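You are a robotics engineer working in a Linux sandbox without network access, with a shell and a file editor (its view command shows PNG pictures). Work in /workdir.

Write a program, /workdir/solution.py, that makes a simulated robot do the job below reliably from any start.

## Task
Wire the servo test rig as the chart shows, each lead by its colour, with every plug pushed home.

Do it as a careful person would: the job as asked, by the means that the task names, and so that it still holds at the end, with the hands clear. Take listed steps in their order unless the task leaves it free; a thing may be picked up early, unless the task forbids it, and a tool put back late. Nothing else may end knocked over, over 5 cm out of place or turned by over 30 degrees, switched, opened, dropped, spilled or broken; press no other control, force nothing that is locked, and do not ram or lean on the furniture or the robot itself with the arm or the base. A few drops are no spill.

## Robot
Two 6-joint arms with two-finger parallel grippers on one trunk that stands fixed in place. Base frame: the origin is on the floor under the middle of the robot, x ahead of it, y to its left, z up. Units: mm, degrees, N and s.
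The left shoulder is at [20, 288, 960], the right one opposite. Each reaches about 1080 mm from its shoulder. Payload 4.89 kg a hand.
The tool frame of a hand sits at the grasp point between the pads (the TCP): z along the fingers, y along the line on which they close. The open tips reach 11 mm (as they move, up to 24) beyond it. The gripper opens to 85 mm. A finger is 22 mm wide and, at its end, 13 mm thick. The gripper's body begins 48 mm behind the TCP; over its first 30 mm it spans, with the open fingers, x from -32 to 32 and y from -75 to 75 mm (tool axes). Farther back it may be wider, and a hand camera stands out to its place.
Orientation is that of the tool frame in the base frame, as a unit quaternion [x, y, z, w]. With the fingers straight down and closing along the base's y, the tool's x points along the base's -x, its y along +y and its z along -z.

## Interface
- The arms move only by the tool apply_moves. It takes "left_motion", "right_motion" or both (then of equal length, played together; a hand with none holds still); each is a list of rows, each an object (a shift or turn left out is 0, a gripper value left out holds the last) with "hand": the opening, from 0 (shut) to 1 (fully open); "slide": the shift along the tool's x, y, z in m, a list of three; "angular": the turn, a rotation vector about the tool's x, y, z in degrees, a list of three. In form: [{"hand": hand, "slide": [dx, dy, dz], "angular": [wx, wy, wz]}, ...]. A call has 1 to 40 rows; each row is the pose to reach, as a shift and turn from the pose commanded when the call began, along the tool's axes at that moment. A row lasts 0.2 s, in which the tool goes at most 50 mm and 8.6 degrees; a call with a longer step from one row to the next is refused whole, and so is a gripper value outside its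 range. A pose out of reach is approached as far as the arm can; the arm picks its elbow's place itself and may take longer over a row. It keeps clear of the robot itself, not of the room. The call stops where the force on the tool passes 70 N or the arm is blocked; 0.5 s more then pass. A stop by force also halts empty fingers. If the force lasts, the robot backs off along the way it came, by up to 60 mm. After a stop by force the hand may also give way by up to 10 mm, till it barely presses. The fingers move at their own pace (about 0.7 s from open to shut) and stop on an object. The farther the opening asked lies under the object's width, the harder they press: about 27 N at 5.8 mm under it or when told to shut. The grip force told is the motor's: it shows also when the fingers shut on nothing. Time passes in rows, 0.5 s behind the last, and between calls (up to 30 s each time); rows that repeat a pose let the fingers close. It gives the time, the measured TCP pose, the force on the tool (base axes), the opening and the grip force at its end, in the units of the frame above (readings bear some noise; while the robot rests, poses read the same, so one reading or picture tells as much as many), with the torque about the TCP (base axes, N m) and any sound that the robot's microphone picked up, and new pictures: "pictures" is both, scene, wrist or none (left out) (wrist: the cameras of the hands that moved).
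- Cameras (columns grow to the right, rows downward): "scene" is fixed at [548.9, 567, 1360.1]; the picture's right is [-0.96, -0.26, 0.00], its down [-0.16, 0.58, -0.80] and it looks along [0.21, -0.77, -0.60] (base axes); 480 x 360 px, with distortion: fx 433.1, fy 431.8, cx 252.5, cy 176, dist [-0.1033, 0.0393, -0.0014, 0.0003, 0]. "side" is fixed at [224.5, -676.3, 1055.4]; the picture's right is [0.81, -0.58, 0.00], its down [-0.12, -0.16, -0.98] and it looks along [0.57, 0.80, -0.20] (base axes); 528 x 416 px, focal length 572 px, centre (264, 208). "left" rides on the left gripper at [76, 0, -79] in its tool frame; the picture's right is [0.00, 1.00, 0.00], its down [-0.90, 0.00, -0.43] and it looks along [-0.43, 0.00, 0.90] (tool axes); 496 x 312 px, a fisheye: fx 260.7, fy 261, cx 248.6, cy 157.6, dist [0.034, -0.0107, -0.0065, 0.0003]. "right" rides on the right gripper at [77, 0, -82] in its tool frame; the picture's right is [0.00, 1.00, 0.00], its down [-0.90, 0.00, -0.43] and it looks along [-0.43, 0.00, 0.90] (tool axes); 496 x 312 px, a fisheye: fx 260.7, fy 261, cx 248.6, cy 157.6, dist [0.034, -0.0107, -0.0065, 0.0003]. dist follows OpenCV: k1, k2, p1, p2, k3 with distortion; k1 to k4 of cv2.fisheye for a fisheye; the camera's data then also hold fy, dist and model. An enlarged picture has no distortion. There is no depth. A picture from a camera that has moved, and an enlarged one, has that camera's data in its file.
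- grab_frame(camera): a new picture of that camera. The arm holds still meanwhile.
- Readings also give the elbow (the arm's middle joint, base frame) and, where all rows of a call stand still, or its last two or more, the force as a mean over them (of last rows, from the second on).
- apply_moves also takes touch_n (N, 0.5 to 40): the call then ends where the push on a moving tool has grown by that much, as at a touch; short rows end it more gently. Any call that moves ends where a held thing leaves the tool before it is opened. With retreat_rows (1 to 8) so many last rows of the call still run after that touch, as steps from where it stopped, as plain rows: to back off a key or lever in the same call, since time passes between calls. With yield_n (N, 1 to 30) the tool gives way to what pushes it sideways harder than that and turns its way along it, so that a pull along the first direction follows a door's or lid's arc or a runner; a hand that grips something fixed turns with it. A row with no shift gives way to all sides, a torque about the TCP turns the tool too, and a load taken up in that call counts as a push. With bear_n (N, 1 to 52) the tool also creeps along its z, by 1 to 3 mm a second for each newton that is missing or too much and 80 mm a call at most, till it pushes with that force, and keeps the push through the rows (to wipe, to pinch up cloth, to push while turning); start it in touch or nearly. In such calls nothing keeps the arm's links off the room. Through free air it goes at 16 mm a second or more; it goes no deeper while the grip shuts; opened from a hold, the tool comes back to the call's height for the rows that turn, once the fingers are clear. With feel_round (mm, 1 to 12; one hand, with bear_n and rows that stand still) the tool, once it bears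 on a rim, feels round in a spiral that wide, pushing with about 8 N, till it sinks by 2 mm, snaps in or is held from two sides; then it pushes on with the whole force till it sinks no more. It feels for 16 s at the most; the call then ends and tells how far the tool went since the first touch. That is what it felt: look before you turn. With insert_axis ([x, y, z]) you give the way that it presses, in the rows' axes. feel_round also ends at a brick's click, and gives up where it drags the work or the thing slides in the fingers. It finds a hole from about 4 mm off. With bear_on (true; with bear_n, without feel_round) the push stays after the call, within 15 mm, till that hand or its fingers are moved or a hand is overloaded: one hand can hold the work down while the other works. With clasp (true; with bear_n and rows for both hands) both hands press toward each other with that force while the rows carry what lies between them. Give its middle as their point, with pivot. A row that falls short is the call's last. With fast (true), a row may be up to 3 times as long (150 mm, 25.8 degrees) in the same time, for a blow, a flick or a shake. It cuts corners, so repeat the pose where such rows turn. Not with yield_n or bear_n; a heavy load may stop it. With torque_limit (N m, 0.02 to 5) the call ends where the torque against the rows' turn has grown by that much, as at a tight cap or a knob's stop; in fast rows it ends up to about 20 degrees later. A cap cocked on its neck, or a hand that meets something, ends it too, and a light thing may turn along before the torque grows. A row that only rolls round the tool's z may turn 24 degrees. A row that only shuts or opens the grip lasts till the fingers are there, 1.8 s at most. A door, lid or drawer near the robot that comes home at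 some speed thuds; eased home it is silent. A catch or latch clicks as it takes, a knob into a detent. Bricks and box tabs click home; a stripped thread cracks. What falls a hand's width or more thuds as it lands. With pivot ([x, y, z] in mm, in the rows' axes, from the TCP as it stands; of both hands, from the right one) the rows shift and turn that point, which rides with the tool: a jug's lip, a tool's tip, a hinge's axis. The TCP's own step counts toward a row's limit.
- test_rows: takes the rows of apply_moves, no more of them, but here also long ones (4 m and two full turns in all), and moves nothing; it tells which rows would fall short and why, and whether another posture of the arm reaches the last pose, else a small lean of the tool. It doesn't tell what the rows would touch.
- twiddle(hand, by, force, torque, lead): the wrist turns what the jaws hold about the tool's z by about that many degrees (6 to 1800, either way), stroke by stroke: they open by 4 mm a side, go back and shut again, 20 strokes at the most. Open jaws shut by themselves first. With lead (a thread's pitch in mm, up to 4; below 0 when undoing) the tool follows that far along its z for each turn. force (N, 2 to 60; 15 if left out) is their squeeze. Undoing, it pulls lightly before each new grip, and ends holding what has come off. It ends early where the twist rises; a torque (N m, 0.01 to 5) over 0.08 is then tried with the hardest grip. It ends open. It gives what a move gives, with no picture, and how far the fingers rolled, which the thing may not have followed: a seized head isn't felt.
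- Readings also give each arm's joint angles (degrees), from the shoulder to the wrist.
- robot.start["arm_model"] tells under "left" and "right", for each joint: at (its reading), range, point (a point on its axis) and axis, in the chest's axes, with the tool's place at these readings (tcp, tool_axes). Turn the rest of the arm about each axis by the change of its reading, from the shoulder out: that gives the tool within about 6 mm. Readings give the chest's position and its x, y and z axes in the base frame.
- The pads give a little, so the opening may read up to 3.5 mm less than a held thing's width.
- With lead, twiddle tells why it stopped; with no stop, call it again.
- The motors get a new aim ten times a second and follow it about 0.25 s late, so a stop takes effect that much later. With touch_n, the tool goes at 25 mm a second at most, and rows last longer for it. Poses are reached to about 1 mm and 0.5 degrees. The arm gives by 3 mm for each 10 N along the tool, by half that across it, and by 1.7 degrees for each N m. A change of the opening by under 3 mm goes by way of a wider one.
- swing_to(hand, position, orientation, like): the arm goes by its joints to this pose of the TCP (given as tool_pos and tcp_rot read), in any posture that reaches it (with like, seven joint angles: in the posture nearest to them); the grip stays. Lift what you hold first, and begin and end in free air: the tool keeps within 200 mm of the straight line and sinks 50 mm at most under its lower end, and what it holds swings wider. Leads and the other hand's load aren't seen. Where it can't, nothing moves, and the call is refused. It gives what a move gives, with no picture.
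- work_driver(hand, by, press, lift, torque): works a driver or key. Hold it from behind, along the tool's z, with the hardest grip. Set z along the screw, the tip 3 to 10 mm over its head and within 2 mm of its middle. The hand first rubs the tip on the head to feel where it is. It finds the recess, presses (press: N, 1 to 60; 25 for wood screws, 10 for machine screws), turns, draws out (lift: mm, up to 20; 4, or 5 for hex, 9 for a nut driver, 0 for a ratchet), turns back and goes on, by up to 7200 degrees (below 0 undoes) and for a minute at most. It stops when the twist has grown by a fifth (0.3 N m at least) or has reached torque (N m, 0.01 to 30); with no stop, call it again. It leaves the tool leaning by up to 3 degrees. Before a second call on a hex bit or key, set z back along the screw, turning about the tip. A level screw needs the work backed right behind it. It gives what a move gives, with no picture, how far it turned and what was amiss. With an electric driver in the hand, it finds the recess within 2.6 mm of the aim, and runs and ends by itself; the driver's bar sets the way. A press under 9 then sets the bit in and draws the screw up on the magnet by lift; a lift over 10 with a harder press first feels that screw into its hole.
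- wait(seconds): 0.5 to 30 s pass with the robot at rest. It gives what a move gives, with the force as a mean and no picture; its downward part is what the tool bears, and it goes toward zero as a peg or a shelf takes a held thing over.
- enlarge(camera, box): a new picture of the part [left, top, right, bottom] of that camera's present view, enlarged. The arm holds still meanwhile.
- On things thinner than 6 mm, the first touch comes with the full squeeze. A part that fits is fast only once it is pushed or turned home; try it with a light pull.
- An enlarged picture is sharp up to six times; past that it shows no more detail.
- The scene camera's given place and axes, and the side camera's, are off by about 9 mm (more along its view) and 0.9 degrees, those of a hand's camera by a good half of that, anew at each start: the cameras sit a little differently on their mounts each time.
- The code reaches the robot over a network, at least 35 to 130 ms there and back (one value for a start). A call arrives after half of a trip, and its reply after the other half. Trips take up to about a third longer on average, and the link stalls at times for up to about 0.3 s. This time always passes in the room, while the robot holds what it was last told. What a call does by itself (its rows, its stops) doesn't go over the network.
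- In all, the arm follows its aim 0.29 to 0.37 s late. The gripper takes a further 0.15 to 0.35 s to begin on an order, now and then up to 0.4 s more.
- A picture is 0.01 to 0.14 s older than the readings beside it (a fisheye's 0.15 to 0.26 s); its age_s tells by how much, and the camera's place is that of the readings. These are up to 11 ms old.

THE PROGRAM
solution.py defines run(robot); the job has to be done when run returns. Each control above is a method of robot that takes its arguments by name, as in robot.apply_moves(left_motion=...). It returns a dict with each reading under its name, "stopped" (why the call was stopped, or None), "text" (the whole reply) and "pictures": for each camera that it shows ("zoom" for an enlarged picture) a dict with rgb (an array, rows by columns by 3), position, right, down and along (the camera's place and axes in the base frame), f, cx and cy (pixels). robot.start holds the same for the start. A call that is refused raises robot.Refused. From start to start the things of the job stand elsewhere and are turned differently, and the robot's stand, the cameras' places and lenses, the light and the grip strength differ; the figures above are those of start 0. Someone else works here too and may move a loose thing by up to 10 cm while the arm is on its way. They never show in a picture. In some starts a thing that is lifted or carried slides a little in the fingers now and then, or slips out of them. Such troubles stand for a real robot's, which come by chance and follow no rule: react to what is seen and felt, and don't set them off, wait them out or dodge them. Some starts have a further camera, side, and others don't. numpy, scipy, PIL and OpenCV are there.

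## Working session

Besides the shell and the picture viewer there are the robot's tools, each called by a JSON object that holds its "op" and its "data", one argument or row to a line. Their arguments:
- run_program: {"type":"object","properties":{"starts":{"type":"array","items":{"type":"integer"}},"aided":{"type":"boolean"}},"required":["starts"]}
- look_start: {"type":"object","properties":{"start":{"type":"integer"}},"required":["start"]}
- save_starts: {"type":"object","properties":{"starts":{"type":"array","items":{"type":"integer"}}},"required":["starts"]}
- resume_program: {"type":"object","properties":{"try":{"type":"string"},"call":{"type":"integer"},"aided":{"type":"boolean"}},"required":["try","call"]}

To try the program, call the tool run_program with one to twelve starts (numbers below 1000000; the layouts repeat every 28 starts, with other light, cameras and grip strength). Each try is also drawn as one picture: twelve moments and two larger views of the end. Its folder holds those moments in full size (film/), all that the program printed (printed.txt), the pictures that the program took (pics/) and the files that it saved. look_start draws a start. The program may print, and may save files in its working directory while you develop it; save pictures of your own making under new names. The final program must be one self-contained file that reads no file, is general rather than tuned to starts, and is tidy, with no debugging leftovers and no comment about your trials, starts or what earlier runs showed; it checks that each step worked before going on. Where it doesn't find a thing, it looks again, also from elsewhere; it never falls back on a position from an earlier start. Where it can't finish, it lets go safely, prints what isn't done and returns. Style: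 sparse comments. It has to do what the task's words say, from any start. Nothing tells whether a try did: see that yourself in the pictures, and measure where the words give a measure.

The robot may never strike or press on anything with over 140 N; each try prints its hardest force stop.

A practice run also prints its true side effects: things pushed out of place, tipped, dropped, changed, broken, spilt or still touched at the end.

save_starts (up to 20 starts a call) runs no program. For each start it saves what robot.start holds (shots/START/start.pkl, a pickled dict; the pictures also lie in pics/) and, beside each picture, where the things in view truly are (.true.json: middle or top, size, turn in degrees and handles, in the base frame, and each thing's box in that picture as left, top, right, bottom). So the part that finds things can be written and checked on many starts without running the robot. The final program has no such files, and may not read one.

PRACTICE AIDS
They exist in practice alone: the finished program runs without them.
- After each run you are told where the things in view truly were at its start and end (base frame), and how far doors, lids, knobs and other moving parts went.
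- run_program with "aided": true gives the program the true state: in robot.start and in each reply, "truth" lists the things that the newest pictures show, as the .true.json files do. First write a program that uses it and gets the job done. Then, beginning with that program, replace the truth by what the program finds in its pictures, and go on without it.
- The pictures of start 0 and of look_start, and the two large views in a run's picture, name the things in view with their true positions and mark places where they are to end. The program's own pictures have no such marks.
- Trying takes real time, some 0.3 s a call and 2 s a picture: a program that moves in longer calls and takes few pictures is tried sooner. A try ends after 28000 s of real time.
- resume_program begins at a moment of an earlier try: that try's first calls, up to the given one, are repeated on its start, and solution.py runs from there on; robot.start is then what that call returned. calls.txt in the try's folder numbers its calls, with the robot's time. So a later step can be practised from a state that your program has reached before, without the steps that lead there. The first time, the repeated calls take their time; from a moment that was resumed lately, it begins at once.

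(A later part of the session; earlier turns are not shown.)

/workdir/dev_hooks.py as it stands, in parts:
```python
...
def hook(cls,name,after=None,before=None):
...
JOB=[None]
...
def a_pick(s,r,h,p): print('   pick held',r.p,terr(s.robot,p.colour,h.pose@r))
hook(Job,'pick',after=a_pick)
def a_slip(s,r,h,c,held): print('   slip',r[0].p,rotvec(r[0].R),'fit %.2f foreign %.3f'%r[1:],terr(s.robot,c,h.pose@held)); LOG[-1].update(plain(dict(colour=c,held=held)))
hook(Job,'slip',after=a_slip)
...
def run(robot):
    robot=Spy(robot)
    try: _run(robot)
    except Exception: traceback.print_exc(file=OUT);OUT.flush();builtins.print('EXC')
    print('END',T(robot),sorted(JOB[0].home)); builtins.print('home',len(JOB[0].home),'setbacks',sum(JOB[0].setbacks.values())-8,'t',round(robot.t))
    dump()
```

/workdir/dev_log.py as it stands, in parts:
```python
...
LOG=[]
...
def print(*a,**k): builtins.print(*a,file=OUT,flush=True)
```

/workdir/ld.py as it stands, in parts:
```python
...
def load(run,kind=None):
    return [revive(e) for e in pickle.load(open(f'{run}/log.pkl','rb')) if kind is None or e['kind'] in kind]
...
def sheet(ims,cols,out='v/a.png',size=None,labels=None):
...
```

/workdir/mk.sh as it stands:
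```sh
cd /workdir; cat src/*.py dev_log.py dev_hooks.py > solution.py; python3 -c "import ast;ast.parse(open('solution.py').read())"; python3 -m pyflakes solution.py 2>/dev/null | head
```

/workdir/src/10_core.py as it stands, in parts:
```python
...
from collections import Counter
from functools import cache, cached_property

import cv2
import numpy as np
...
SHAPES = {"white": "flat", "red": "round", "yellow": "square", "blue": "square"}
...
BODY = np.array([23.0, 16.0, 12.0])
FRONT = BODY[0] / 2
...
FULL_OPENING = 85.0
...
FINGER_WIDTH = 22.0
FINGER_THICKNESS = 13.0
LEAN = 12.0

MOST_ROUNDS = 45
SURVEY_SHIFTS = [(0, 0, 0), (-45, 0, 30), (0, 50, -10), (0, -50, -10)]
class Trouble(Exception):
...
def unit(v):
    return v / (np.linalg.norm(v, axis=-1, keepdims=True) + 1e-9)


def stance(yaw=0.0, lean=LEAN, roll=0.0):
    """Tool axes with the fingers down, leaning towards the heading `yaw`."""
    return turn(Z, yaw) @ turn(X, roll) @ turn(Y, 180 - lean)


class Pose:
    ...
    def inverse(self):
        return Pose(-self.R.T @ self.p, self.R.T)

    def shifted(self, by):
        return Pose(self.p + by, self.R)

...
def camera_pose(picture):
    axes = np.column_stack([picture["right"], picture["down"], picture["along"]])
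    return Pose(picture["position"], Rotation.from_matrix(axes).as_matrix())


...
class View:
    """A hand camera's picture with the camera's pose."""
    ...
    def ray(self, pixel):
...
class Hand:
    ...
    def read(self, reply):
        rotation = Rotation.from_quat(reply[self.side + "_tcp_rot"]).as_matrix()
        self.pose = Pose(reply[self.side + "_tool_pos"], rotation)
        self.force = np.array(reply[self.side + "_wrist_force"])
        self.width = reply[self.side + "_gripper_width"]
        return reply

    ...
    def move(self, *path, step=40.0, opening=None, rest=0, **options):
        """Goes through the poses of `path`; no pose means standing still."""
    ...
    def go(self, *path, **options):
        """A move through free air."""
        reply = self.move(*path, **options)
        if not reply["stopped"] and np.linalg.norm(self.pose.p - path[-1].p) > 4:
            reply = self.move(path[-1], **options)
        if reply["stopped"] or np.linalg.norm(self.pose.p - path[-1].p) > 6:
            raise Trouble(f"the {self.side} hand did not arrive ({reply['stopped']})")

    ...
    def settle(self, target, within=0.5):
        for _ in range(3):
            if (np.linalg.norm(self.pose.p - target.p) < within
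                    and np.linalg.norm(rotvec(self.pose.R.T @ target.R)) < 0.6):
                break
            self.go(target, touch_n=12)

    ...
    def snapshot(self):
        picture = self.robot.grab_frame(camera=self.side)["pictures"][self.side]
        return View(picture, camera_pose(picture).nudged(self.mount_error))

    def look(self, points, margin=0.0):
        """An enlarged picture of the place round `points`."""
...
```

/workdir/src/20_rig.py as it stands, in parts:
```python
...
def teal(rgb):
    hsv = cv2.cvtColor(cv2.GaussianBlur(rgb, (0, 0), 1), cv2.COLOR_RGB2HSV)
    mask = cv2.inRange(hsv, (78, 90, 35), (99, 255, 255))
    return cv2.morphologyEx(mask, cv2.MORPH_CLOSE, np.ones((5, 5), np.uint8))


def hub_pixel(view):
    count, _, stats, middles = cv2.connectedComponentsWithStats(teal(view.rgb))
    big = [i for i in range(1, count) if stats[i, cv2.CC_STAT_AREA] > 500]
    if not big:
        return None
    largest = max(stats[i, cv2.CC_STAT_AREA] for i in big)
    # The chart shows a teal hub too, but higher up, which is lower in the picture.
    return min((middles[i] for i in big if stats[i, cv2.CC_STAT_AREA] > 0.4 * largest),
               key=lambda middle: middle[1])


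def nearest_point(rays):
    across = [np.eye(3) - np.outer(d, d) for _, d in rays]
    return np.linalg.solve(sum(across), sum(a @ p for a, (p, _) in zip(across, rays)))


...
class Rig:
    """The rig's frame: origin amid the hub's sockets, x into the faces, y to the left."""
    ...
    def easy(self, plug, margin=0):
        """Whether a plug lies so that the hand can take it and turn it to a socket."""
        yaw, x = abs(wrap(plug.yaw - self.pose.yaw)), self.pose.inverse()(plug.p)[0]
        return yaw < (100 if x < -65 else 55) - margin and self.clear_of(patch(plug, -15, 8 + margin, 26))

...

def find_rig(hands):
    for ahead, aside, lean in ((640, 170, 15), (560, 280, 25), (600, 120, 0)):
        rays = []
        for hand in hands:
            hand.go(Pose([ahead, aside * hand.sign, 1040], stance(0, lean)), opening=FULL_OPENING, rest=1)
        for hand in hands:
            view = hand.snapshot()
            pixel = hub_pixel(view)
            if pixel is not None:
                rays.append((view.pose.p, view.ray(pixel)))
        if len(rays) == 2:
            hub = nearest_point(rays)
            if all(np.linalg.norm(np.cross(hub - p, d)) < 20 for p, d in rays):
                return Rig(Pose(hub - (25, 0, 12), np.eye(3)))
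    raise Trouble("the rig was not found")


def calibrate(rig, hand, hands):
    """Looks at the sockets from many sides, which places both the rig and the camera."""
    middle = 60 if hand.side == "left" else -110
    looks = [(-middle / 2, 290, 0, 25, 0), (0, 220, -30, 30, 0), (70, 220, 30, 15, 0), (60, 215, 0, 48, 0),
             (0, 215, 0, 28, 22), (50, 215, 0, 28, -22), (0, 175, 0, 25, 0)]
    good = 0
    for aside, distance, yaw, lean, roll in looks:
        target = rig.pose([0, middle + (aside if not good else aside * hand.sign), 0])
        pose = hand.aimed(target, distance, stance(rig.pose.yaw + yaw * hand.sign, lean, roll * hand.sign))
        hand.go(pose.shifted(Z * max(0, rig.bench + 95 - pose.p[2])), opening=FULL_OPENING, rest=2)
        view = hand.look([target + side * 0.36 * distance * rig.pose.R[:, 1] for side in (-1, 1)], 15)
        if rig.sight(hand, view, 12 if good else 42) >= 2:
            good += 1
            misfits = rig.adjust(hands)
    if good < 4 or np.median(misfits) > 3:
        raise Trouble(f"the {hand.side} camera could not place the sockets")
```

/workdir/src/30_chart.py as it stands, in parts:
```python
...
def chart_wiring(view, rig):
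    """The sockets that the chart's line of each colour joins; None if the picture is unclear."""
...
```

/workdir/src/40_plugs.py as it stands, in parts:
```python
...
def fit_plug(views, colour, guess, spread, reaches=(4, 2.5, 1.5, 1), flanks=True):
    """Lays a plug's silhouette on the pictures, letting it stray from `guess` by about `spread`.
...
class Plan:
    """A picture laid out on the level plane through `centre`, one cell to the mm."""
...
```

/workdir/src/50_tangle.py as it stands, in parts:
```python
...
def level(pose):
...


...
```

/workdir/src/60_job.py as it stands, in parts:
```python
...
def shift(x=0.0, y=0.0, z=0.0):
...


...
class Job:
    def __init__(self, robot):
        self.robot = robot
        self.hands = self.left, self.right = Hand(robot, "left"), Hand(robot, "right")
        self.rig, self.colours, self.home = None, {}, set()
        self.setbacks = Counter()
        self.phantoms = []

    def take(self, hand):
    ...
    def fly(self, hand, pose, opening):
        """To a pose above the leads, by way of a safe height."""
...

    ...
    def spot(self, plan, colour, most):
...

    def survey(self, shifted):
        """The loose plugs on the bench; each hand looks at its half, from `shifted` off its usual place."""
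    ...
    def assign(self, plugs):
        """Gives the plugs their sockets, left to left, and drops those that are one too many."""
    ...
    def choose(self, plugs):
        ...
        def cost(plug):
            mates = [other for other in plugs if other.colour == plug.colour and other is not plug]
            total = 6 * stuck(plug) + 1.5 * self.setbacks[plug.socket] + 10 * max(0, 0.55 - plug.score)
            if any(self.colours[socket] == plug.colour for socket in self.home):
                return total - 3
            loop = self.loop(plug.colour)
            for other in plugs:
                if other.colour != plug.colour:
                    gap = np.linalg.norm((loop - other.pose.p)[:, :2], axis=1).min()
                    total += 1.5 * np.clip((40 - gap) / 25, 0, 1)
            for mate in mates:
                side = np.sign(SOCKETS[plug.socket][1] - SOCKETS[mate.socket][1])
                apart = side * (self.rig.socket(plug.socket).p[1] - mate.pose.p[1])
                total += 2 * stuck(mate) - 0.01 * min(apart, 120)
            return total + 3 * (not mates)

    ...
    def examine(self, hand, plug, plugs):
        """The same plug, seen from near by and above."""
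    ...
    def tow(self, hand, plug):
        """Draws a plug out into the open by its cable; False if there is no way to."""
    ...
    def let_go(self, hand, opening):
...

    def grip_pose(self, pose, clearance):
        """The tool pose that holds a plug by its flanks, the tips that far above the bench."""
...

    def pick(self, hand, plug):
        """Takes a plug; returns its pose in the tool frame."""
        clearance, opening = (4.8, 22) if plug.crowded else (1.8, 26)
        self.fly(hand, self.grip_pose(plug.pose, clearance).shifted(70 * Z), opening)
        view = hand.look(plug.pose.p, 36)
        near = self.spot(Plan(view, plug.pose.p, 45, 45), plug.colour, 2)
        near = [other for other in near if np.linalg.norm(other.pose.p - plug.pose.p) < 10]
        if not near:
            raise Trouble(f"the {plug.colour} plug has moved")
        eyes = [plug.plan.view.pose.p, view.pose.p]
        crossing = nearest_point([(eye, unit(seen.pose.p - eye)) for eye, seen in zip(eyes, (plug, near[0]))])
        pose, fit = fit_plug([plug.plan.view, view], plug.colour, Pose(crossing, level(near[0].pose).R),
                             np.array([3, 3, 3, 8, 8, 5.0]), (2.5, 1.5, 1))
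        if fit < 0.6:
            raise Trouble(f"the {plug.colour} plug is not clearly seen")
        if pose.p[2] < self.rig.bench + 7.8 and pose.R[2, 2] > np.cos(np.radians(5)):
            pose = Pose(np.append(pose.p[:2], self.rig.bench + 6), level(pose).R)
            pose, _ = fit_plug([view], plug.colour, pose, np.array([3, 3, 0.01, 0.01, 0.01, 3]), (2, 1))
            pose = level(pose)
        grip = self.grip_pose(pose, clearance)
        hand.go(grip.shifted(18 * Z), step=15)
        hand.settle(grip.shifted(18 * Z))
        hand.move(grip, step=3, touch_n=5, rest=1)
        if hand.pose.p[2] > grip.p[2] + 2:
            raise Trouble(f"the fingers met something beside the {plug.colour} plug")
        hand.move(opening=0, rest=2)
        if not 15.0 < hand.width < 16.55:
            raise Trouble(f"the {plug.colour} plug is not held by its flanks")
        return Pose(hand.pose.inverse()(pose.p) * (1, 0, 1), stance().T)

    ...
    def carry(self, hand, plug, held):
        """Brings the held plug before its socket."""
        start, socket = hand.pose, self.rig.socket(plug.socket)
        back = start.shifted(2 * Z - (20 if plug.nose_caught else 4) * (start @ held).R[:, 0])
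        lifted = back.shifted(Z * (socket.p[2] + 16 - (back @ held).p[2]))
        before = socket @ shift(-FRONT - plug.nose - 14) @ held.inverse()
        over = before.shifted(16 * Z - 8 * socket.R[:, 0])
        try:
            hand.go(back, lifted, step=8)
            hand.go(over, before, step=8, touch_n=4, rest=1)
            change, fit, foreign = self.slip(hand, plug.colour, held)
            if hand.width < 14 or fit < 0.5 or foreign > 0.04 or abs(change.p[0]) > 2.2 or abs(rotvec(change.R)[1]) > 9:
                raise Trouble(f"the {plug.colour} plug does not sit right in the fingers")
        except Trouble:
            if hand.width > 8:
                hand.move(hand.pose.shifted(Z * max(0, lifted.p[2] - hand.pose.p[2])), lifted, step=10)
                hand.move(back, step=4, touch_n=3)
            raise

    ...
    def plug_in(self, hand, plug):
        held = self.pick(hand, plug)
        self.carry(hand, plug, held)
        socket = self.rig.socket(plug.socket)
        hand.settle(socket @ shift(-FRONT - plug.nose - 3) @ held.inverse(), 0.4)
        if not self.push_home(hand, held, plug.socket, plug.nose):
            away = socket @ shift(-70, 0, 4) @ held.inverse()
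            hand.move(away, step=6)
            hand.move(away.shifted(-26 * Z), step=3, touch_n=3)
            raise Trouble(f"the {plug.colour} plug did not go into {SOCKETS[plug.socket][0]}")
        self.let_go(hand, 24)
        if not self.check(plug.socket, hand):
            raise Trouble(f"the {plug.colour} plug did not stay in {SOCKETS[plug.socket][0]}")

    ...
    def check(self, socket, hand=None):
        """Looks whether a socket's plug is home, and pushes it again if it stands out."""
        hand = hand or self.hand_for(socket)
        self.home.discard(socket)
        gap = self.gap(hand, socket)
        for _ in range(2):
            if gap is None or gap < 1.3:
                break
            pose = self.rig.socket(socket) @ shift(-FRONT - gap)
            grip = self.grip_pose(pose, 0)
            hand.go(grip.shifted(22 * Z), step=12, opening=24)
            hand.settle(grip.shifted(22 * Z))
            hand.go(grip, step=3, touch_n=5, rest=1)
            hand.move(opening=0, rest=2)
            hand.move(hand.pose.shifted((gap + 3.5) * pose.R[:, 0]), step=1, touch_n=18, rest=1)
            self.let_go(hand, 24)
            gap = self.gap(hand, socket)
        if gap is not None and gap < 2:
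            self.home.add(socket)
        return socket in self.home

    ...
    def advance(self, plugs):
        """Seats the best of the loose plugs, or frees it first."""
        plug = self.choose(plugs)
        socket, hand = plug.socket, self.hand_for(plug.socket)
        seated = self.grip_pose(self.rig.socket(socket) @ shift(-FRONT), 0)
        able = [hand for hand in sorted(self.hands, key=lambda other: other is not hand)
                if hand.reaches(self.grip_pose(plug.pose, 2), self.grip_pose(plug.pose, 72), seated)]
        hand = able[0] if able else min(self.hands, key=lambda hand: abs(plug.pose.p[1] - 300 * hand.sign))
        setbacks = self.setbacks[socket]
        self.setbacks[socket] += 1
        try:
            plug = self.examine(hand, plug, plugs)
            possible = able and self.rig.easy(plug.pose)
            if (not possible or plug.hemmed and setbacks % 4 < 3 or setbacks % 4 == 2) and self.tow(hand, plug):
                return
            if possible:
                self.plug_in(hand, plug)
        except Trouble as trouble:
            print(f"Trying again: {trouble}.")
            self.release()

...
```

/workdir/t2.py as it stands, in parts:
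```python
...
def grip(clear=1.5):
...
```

View /workdir/v/a.png

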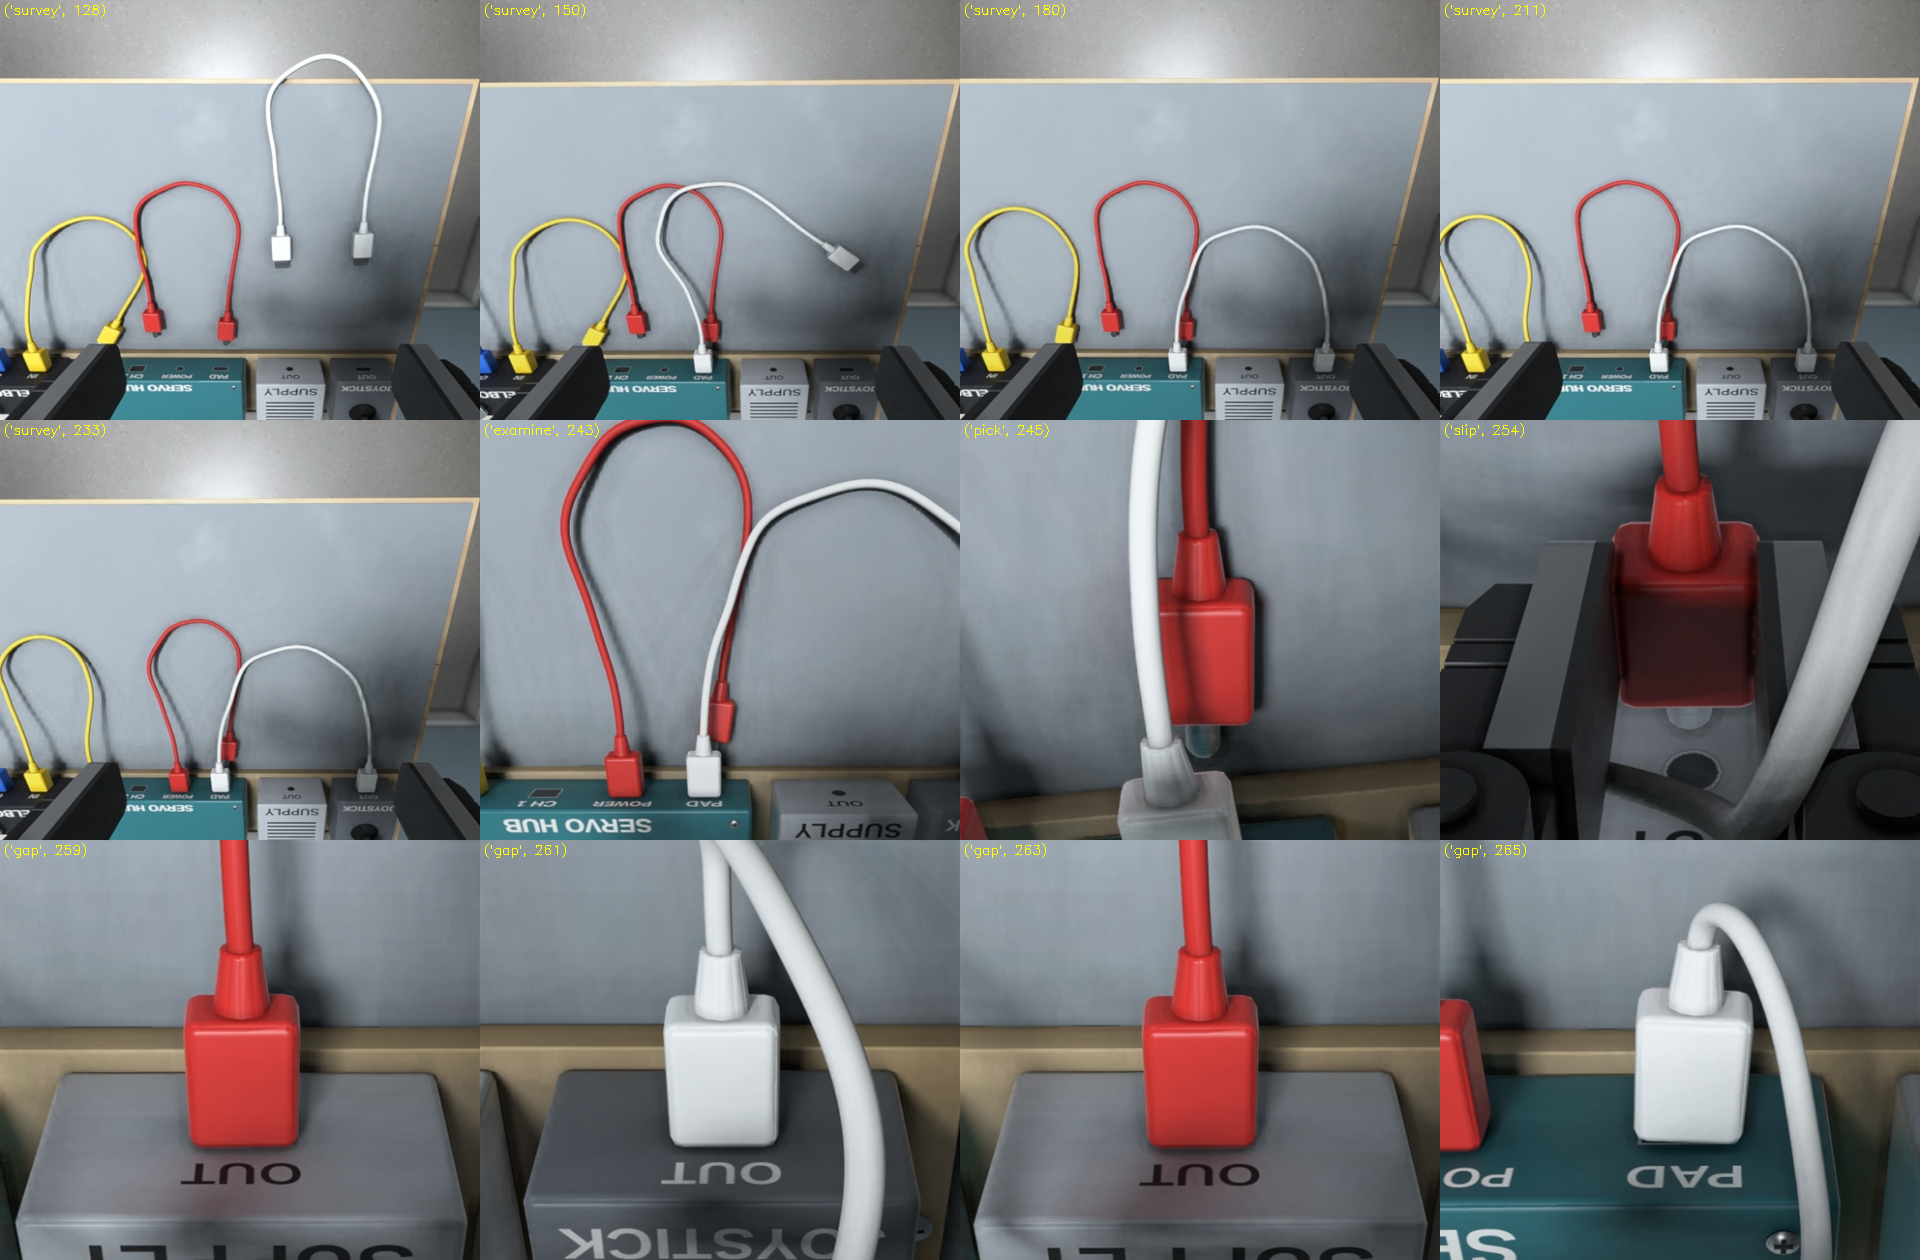

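```bash
cd /workdir && grep -B3 -A3 "Trying" runs/014_start9/out.txt | cut -c1-200; grep -B4 -A3 "Trying" runs/014_start12/out.txt | cut -c1-200; python3 -c "
exec(open('ld.py').read())
E=[]
import re
for run in ('013_start24','014_start9','014_start12'):
    L=load('runs/'+run)
    t=open('runs/'+run+'/out.txt').read().split('Trying')[0]
    n=int(re.findall(r'\[(\d+) t=',t)[-1])
    a=[e for e in L if e['n']<n and e['kind'] in ('examine','pick')][-2:]
    b=[e for e in L if e['n']>n and e['kind'] in ('examine','pick')][:2]
    E+=a+b
sheet([e['view'].rgb for e in E],4,size=(480,420),labels=[(e['kind'],e['n']) for e in E])
"
```

```text
   gap ELBOW OUT 0.09 true[0.1 0.3 0. ] yaw+0 tilt89
survey [250 t=427] b(-105,-275|-45 s0.89 cr)
  examine [257 t=435] right b(-104,-275|-43 s0.92 cr) -> WRIST IN true[-0.4  0.1  0.3] yaw-0 tilt90
Trying again: the fingers met something beside the blue plug.
survey [272 t=461] b(-105,-275|-45 s0.88)
  examine [278 t=468] right b(-105,-275|-44 s0.92 cr) -> WRIST IN true[-0.4  0.3  0.4] yaw+0 tilt90
     pick [286 t=481] [-112.3 -269.1    2.4] F[-0.5  0.3  1.4] w15.9  
  examine [254 t=432] left w(-134,52|2 s0.71 HEM cr) -> PAD true[-0.9 -0.1 -0.1] yaw+0 tilt90
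   plan_tow pinch [-168.7   52.   -24.1] -9 end [-218.1   60.1  -24.1] -7
     tow [259 t=443] [-169.5   52.3   -2.7] F[-0.1  0.5  1.1] w14.8 stopped in row 10 (left hand): the force on the tool changed by as muc 
     tow [260 t=445] [-169.5   52.3   -2.5] F[-0.3  0.1  0.6] w0.2  
Trying again: the white cable was missed.
survey [267 t=458] w(-136,41|-44 s0.64 HEM cr nose)
  examine [273 t=466] left w(-136,41|-45 s0.68 HEM cr nose) -> PAD true[-0.3 -0.3  0.2] yaw+0 tilt90
   plan_tow pinch [-172.5   95.4  -24.3] -74 end [-240.5  112.1  -24.3] -30
```

View /workdir/v/a.png

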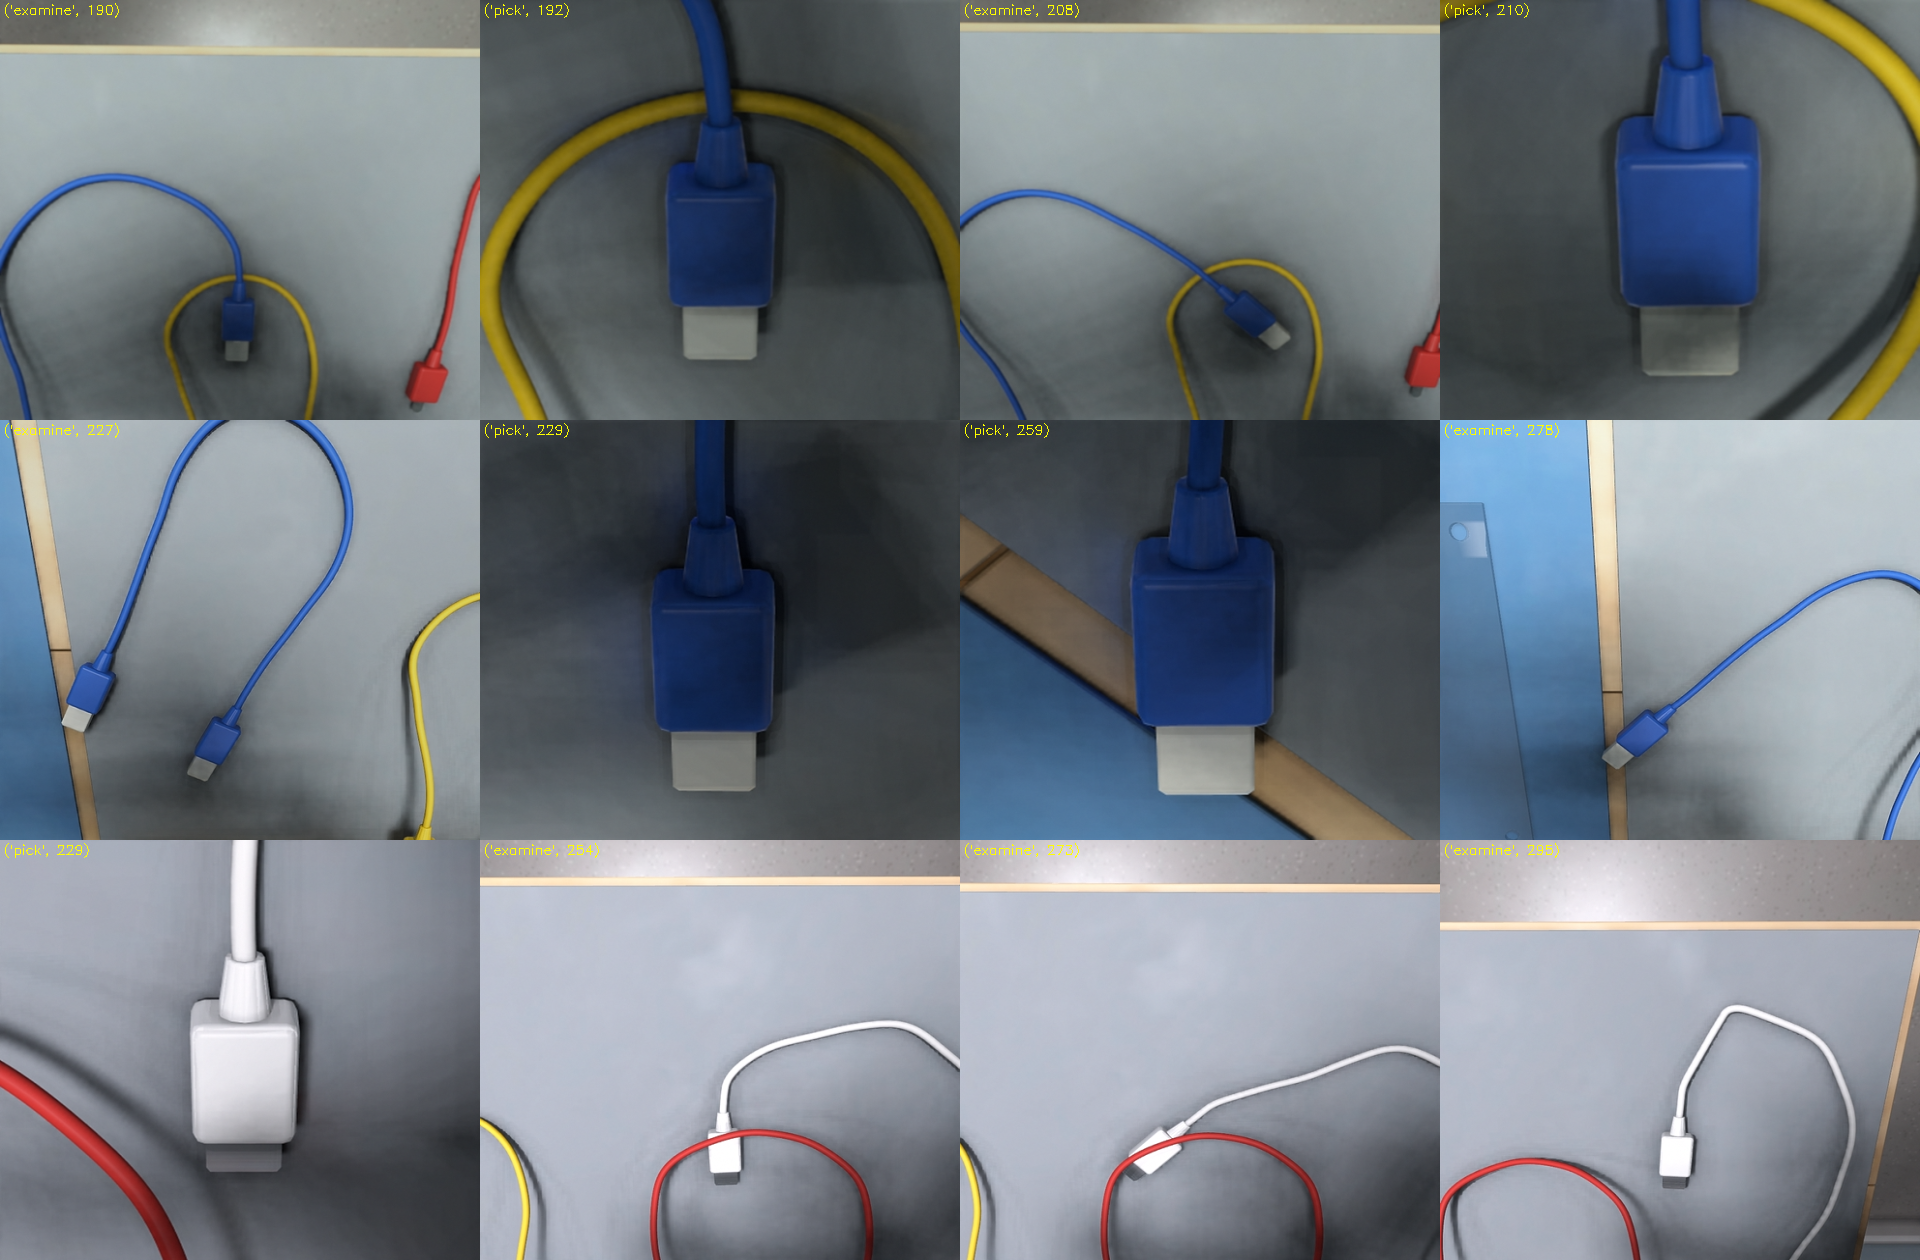

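```bash
cd /workdir && python3 - <<'E'
import re
def sub(f,a,b):
    s=open(f).read(); assert s.count(a)==1,(f,a,s.count(a)); open(f,'w').write(s.replace(a,b))
f='src/10_core.py'
sub(f,"from functools import cache, cached_property\n","from functools import cache, cached_property\nfrom itertools import product\n")
sub(f,"FINGER_THICKNESS = 13.0\n","")
f='src/20_rig.py'
sub(f,"(78, 90, 35), (99, 255, 255)","(85, 85, 35), (99, 255, 248)")
s=open(f).read()
a=s.index('def hub_pixel'); b=s.index('def nearest_point')
s=s[:a]+'''def teal_rays(view):
    """Rays to the middles of a picture's large teal patches."""
    _, _, stats, middles = cv2.connectedComponentsWithStats(teal(view.rgb))
    return [(view.pose.p, view.ray(middle)) for middle in middles[1:][stats[1:, cv2.CC_STAT_AREA] > 700]]


'''+s[b:]
a=s.index('def find_rig'); b=s.index('def calibrate')
s=s[:a]+'''def find_rig(hands):
    for ahead, aside, lean in ((640, 170, 15), (560, 280, 25), (600, 120, 0), (660, 230, 30)):
        for hand in hands:
            hand.go(Pose([ahead, aside * hand.sign, 1040], stance(0, lean)), opening=FULL_OPENING, rest=1)
        hubs = []
        for rays in product(*[teal_rays(hand.snapshot()) for hand in hands]):
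            point = nearest_point(rays)
            if all(np.linalg.norm(np.cross(point - p, d)) < 20 and (point - p) @ d > 0 for p, d in rays):
                hubs.append(point)
        if hubs:
            # The chart shows a teal hub too, but higher up.
            return Rig(Pose(min(hubs, key=lambda hub: hub[2]) - (25, 0, 12), np.eye(3)))
    raise Trouble("the rig was not found")


'''+s[b:]
open(f,'w').write(s)

f='src/60_job.py'
sub(f,"        self.setbacks = Counter()\n","        self.tries, self.failures = Counter(), Counter()\n")
sub(f,"1.5 * self.setbacks[plug.socket]","1.5 * self.failures[plug.socket] + 0.5 * self.tries[plug.socket]")
sub(f,"""                    total += 1.5 * np.clip((40 - gap) / 25, 0, 1)
""","""                    # Near the sockets the cable hangs high, in the fingers' way.
                    weight = np.interp(self.rig.pose.inverse()(other.pose.p)[0], [-110, -60], [1.5, 5])
                    total += weight * np.clip((40 - gap) / 25, 0, 1)
""")
s=open(f).read()
a=s.index('    def pick('); b=s.index('        grip = self.grip_pose(pose, clearance)')
s=s[:a]+'''    def locate(self, hand, plug):
        """A plug's exact pose, from a second and closer picture."""
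        view, colour = hand.look(plug.pose.p, 36), plug.colour
        near = [other.pose for other in self.spot(Plan(view, plug.pose.p, 45, 45), colour, 2)
                if np.linalg.norm(other.pose.p - plug.pose.p) < 10]
        if not near:
            raise Trouble(f"the {colour} plug has moved")
        views, axes = [plug.plan.view, view], level(near[0]).R
        crossing = nearest_point([(v.pose.p, unit(pose.p - v.pose.p)) for v, pose in zip(views, (plug.pose, near[0]))])
        raised, raised_fit = fit_plug(views, colour, Pose(crossing, axes), (3, 3, 3, 8, 8, 5), (2.5, 1.5, 1))
        sliding = (3, 3, 0.01, 0.01, 0.01, 3)
        flat = Pose(np.append(near[0].p[:2], self.rig.bench + BODY[2] / 2), axes)
        flat, flat_fit = fit_plug(views, colour, flat, sliding, (2.5, 1.5, 1))
        if raised_fit > max(flat_fit + 0.2, 0.7) and raised.p[2] > flat.p[2] + 1.5:
            return raised
        if flat_fit < 0.55:
            raise Trouble(f"the {colour} plug is not clearly seen")
        return level(fit_plug([view], colour, flat, sliding, (2, 1))[0])

    def pick(self, hand, plug):
        """Takes a plug; returns its pose in the tool frame."""
        clearance, opening = (4.8, 22) if plug.crowded else (1.8, 26)
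        self.fly(hand, self.grip_pose(plug.pose, clearance).shifted(70 * Z), opening)
        pose = self.locate(hand, plug)
'''+s[b:]
open(f,'w').write(s)
sub(f,"""        hand.move(grip, step=3, touch_n=5, rest=1)
        if hand.pose.p[2] > grip.p[2] + 2:""","""        hand.move(grip, step=3, touch_n=5, rest=1)
        if hand.pose.p[2] > grip.p[2] + 2:""")
sub(f,'''                raise Trouble(f"the {plug.colour} plug does not sit right in the fingers")
''','''                raise Trouble(f"the {plug.colour} plug does not sit right in the fingers")
            hand.settle(before.shifted(11 * socket.R[:, 0]), 0.4)
''')
sub(f,"""        hand.settle(socket @ shift(-FRONT - plug.nose - 3) @ held.inverse(), 0.4)
""","")
sub(f,"""        for _ in range(2):
            if gap is None or gap < 1.3:
                break
""","""        for allowed in (0.75, 1.2):
            if gap is None or gap < allowed:
                break
""")
sub(f,"gap is not None and gap < 2:","gap is not None and gap < 1.5:")
s=open(f).read()
a=s.index('        setbacks = self.setbacks[socket]')
s=s[:a]+'''        tries, failures = self.tries[socket], self.failures[socket]
        self.tries[socket] += 1
        self.failures[socket] += 1
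        plug = self.examine(hand, plug, plugs)
        possible = able and self.rig.easy(plug.pose)
        if (not possible or plug.hemmed and tries % 4 < 3 or failures >= 2) and self.tow(hand, plug):
            self.failures[socket] = 0
        elif possible:
            self.plug_in(hand, plug)
            self.failures[socket] = 0

    def release(self):
        for hand in self.hands:
            if self.rig and hand.pose.p[2] < self.rig.bench + 100:
                self.let_go(hand, min(max(hand.width + 7, 14), FULL_OPENING))

    def step(self):
        """Looks over the bench and deals with one plug."""
        plugs = self.survey(SURVEY_SHIFTS[self.fruitless])
        for colour in SHAPES:
            home = [socket for socket in self.home if self.colours[socket] == colour]
            if len(home) + sum(plug.colour == colour and plug.score > 0.55 for plug in plugs) > 2:
                for socket in home:
                    self.check(socket)
        plugs = self.assign(plugs)
        if plugs:
            self.fruitless = 0
            self.advance(plugs)
            return
        self.fruitless += 1
        self.phantoms.clear()
        for socket in sorted(set(self.colours) - self.home):
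            self.check(socket)

    def work(self):
        for _ in range(MOST_ROUNDS):
            try:
                if len(self.home) == len(self.colours) and all([self.check(socket) for socket in sorted(self.home)]):
                    return
                if self.fruitless == len(SURVEY_SHIFTS):
                    return
                self.step()
            except (Trouble, self.robot.Refused) as trouble:
                print(f"Trying again: {trouble}.")
                self.release()
'''
s=s.replace("        self.phantoms = []\n","        self.phantoms, self.fruitless = [], 0\n")
s=re.sub(r"np\.array\((\[[0-9., ]+\])\)(, \(2, 1\.2|\))",lambda m:'('+m.group(1)[1:-1]+')'+m.group(2),s)
open(f,'w').write(s)
f='dev_hooks.py'
sub(f,"sum(JOB[0].setbacks.values())-8","sum(JOB[0].tries.values())-8")
sub(f,"hook(Job,'pick',after=a_pick)","hook(Job,'pick',after=a_pick)\nhook(Job,'locate',after=lambda s,r,h,p:(LOG[-1].update(kind='pick'),r.R[2,2]<0.99999 and print('   RAISED',r.p[2]-s.rig.bench,r.R[2])))")
E
grep -n "fit_plug(" src/60_job.py; sh mk.sh
cat > e7.py <<'E'
exec(open('ld.py').read())
import json,sys
from PIL import Image
for r in sorted(glob.glob('runs/01[34]_*')):
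    V=[]
    for f in ('003_left','004_right'):
        g=sorted(glob.glob(f'{r}/pics/00[2-6]_{f[4:]}.json'))
        if not g: continue
        pic=json.load(open(g[0])); pic['rgb']=np.array(Image.open(g[0][:-4]+'png').convert('RGB')); V.append(View(pic,camera_pose(pic)))
    hubs=[]
    for rays in product(*[teal_rays(v) for v in V]):
        p=nearest_point(rays); hubs.append((p.round(),round(max(np.linalg.norm(np.cross(p-a,d)) for a,d in rays))))
    print(r,[h for h in hubs if h[1]<40])
    for e in load(r,['chart']): print('   ',chart_wiring(e['view'],Rig(e['rig'])))
E
python3 e7.py
```

```text
49:            pose, fit = fit_plug([plan.view], colour, pose, (4, 4, 1, 4, 4, 10.0))
198:        raised, raised_fit = fit_plug(views, colour, Pose(crossing, axes), (3, 3, 3, 8, 8, 5), (2.5, 1.5, 1))
201:        flat, flat_fit = fit_plug(views, colour, flat, sliding, (2.5, 1.5, 1))
206:        return level(fit_plug([view], colour, flat, sliding, (2, 1))[0])
228:        fits = [fit_plug([view], colour, pose @ shift(x), (2, 1, 0.01, 0.5, 4, 0.5), (2, 1.2, 0.8), False)
294:        fits = [fit_plug([view], colour, seated @ shift(-x), (2, 1, 0.05, 1, 1, 1.5), (2, 1.2, 0.8))
runs/013_start24 [(array([913.,  18., 760.]), 5), (array([1116.,   16.,  894.]), 6)]
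    {'white': [0, 2], 'red': [1, 3], 'yellow': [5, 6], 'blue': [7, 8]}
runs/013_start7 [(array([877.,  76., 787.]), 5), (array([1047.,   65.,  917.]), 13)]
    {'white': [0, 2], 'red': [1, 3], 'yellow': [5, 6], 'blue': [7, 8]}
runs/014_start0 [(array([885., -29., 782.]), 3), (array([1063.,  -17.,  913.]), 7)]
    {'white': [0, 2], 'red': [1, 3], 'yellow': [5, 6], 'blue': [7, 8]}
runs/014_start10 [(array([894.,  17., 767.]), 1), (array([1104.,   -2.,  894.]), 4)]
    {'white': [0, 2], 'red': [1, 3], 'yellow': [5, 6], 'blue': [7, 8]}
runs/014_start11 [(array([884.,  25., 783.]), 2), (array([1055.,   16.,  918.]), 3)]
runs/014_start12 [(array([904., -28., 771.]), 3), (array([1114.,  -18.,  901.]), 3)]
    {'white': [0, 2], 'red': [1, 3], 'yellow': [5, 6], 'blue': [7, 8]}
runs/014_start13 [(array([899., -27., 776.]), 2), (array([1102.,  -20.,  907.]), 0)]
    {'white': [0, 2], 'red': [1, 3], 'yellow': [5, 6], 'blue': [7, 8]}
runs/014_start15 [(array([891., 113., 775.]), 4)]
    {'white': [0, 2], 'red': [1, 3], 'yellow': [5, 6], 'blue': [7, 8]}
runs/014_start16 [(array([888.,  69., 782.]), 4)]
    {'white': [0, 2], 'red': [1, 3], 'yellow': [5, 6], 'blue': [7, 8]}
runs/014_start18 [(array([881.,  17., 783.]), 2), (array([1083.,   30.,  911.]), 0)]
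runs/014_start20 [(array([890.,  23., 773.]), 1), (array([1066.,   14.,  909.]), 0)]
    {'white': [0, 2], 'red': [1, 3], 'yellow': [5, 6], 'blue': [7, 8]}
runs/014_start21 [(array([895., 116., 783.]), 1)]
    {'white': [0, 2], 'red': [1, 3], 'yellow': [5, 6], 'blue': [7, 8]}
runs/014_start8 [(array([913., 124., 760.]), 5)]
    {'white': [0, 2], 'red': [1, 3], 'yellow': [5, 6], 'blue': [7, 8]}
runs/014_start9 [(array([905., -34., 763.]), 7)]
    {'white': [0, 2], 'red': [1, 3], 'yellow': [5, 6], 'blue': [7, 8]}
```

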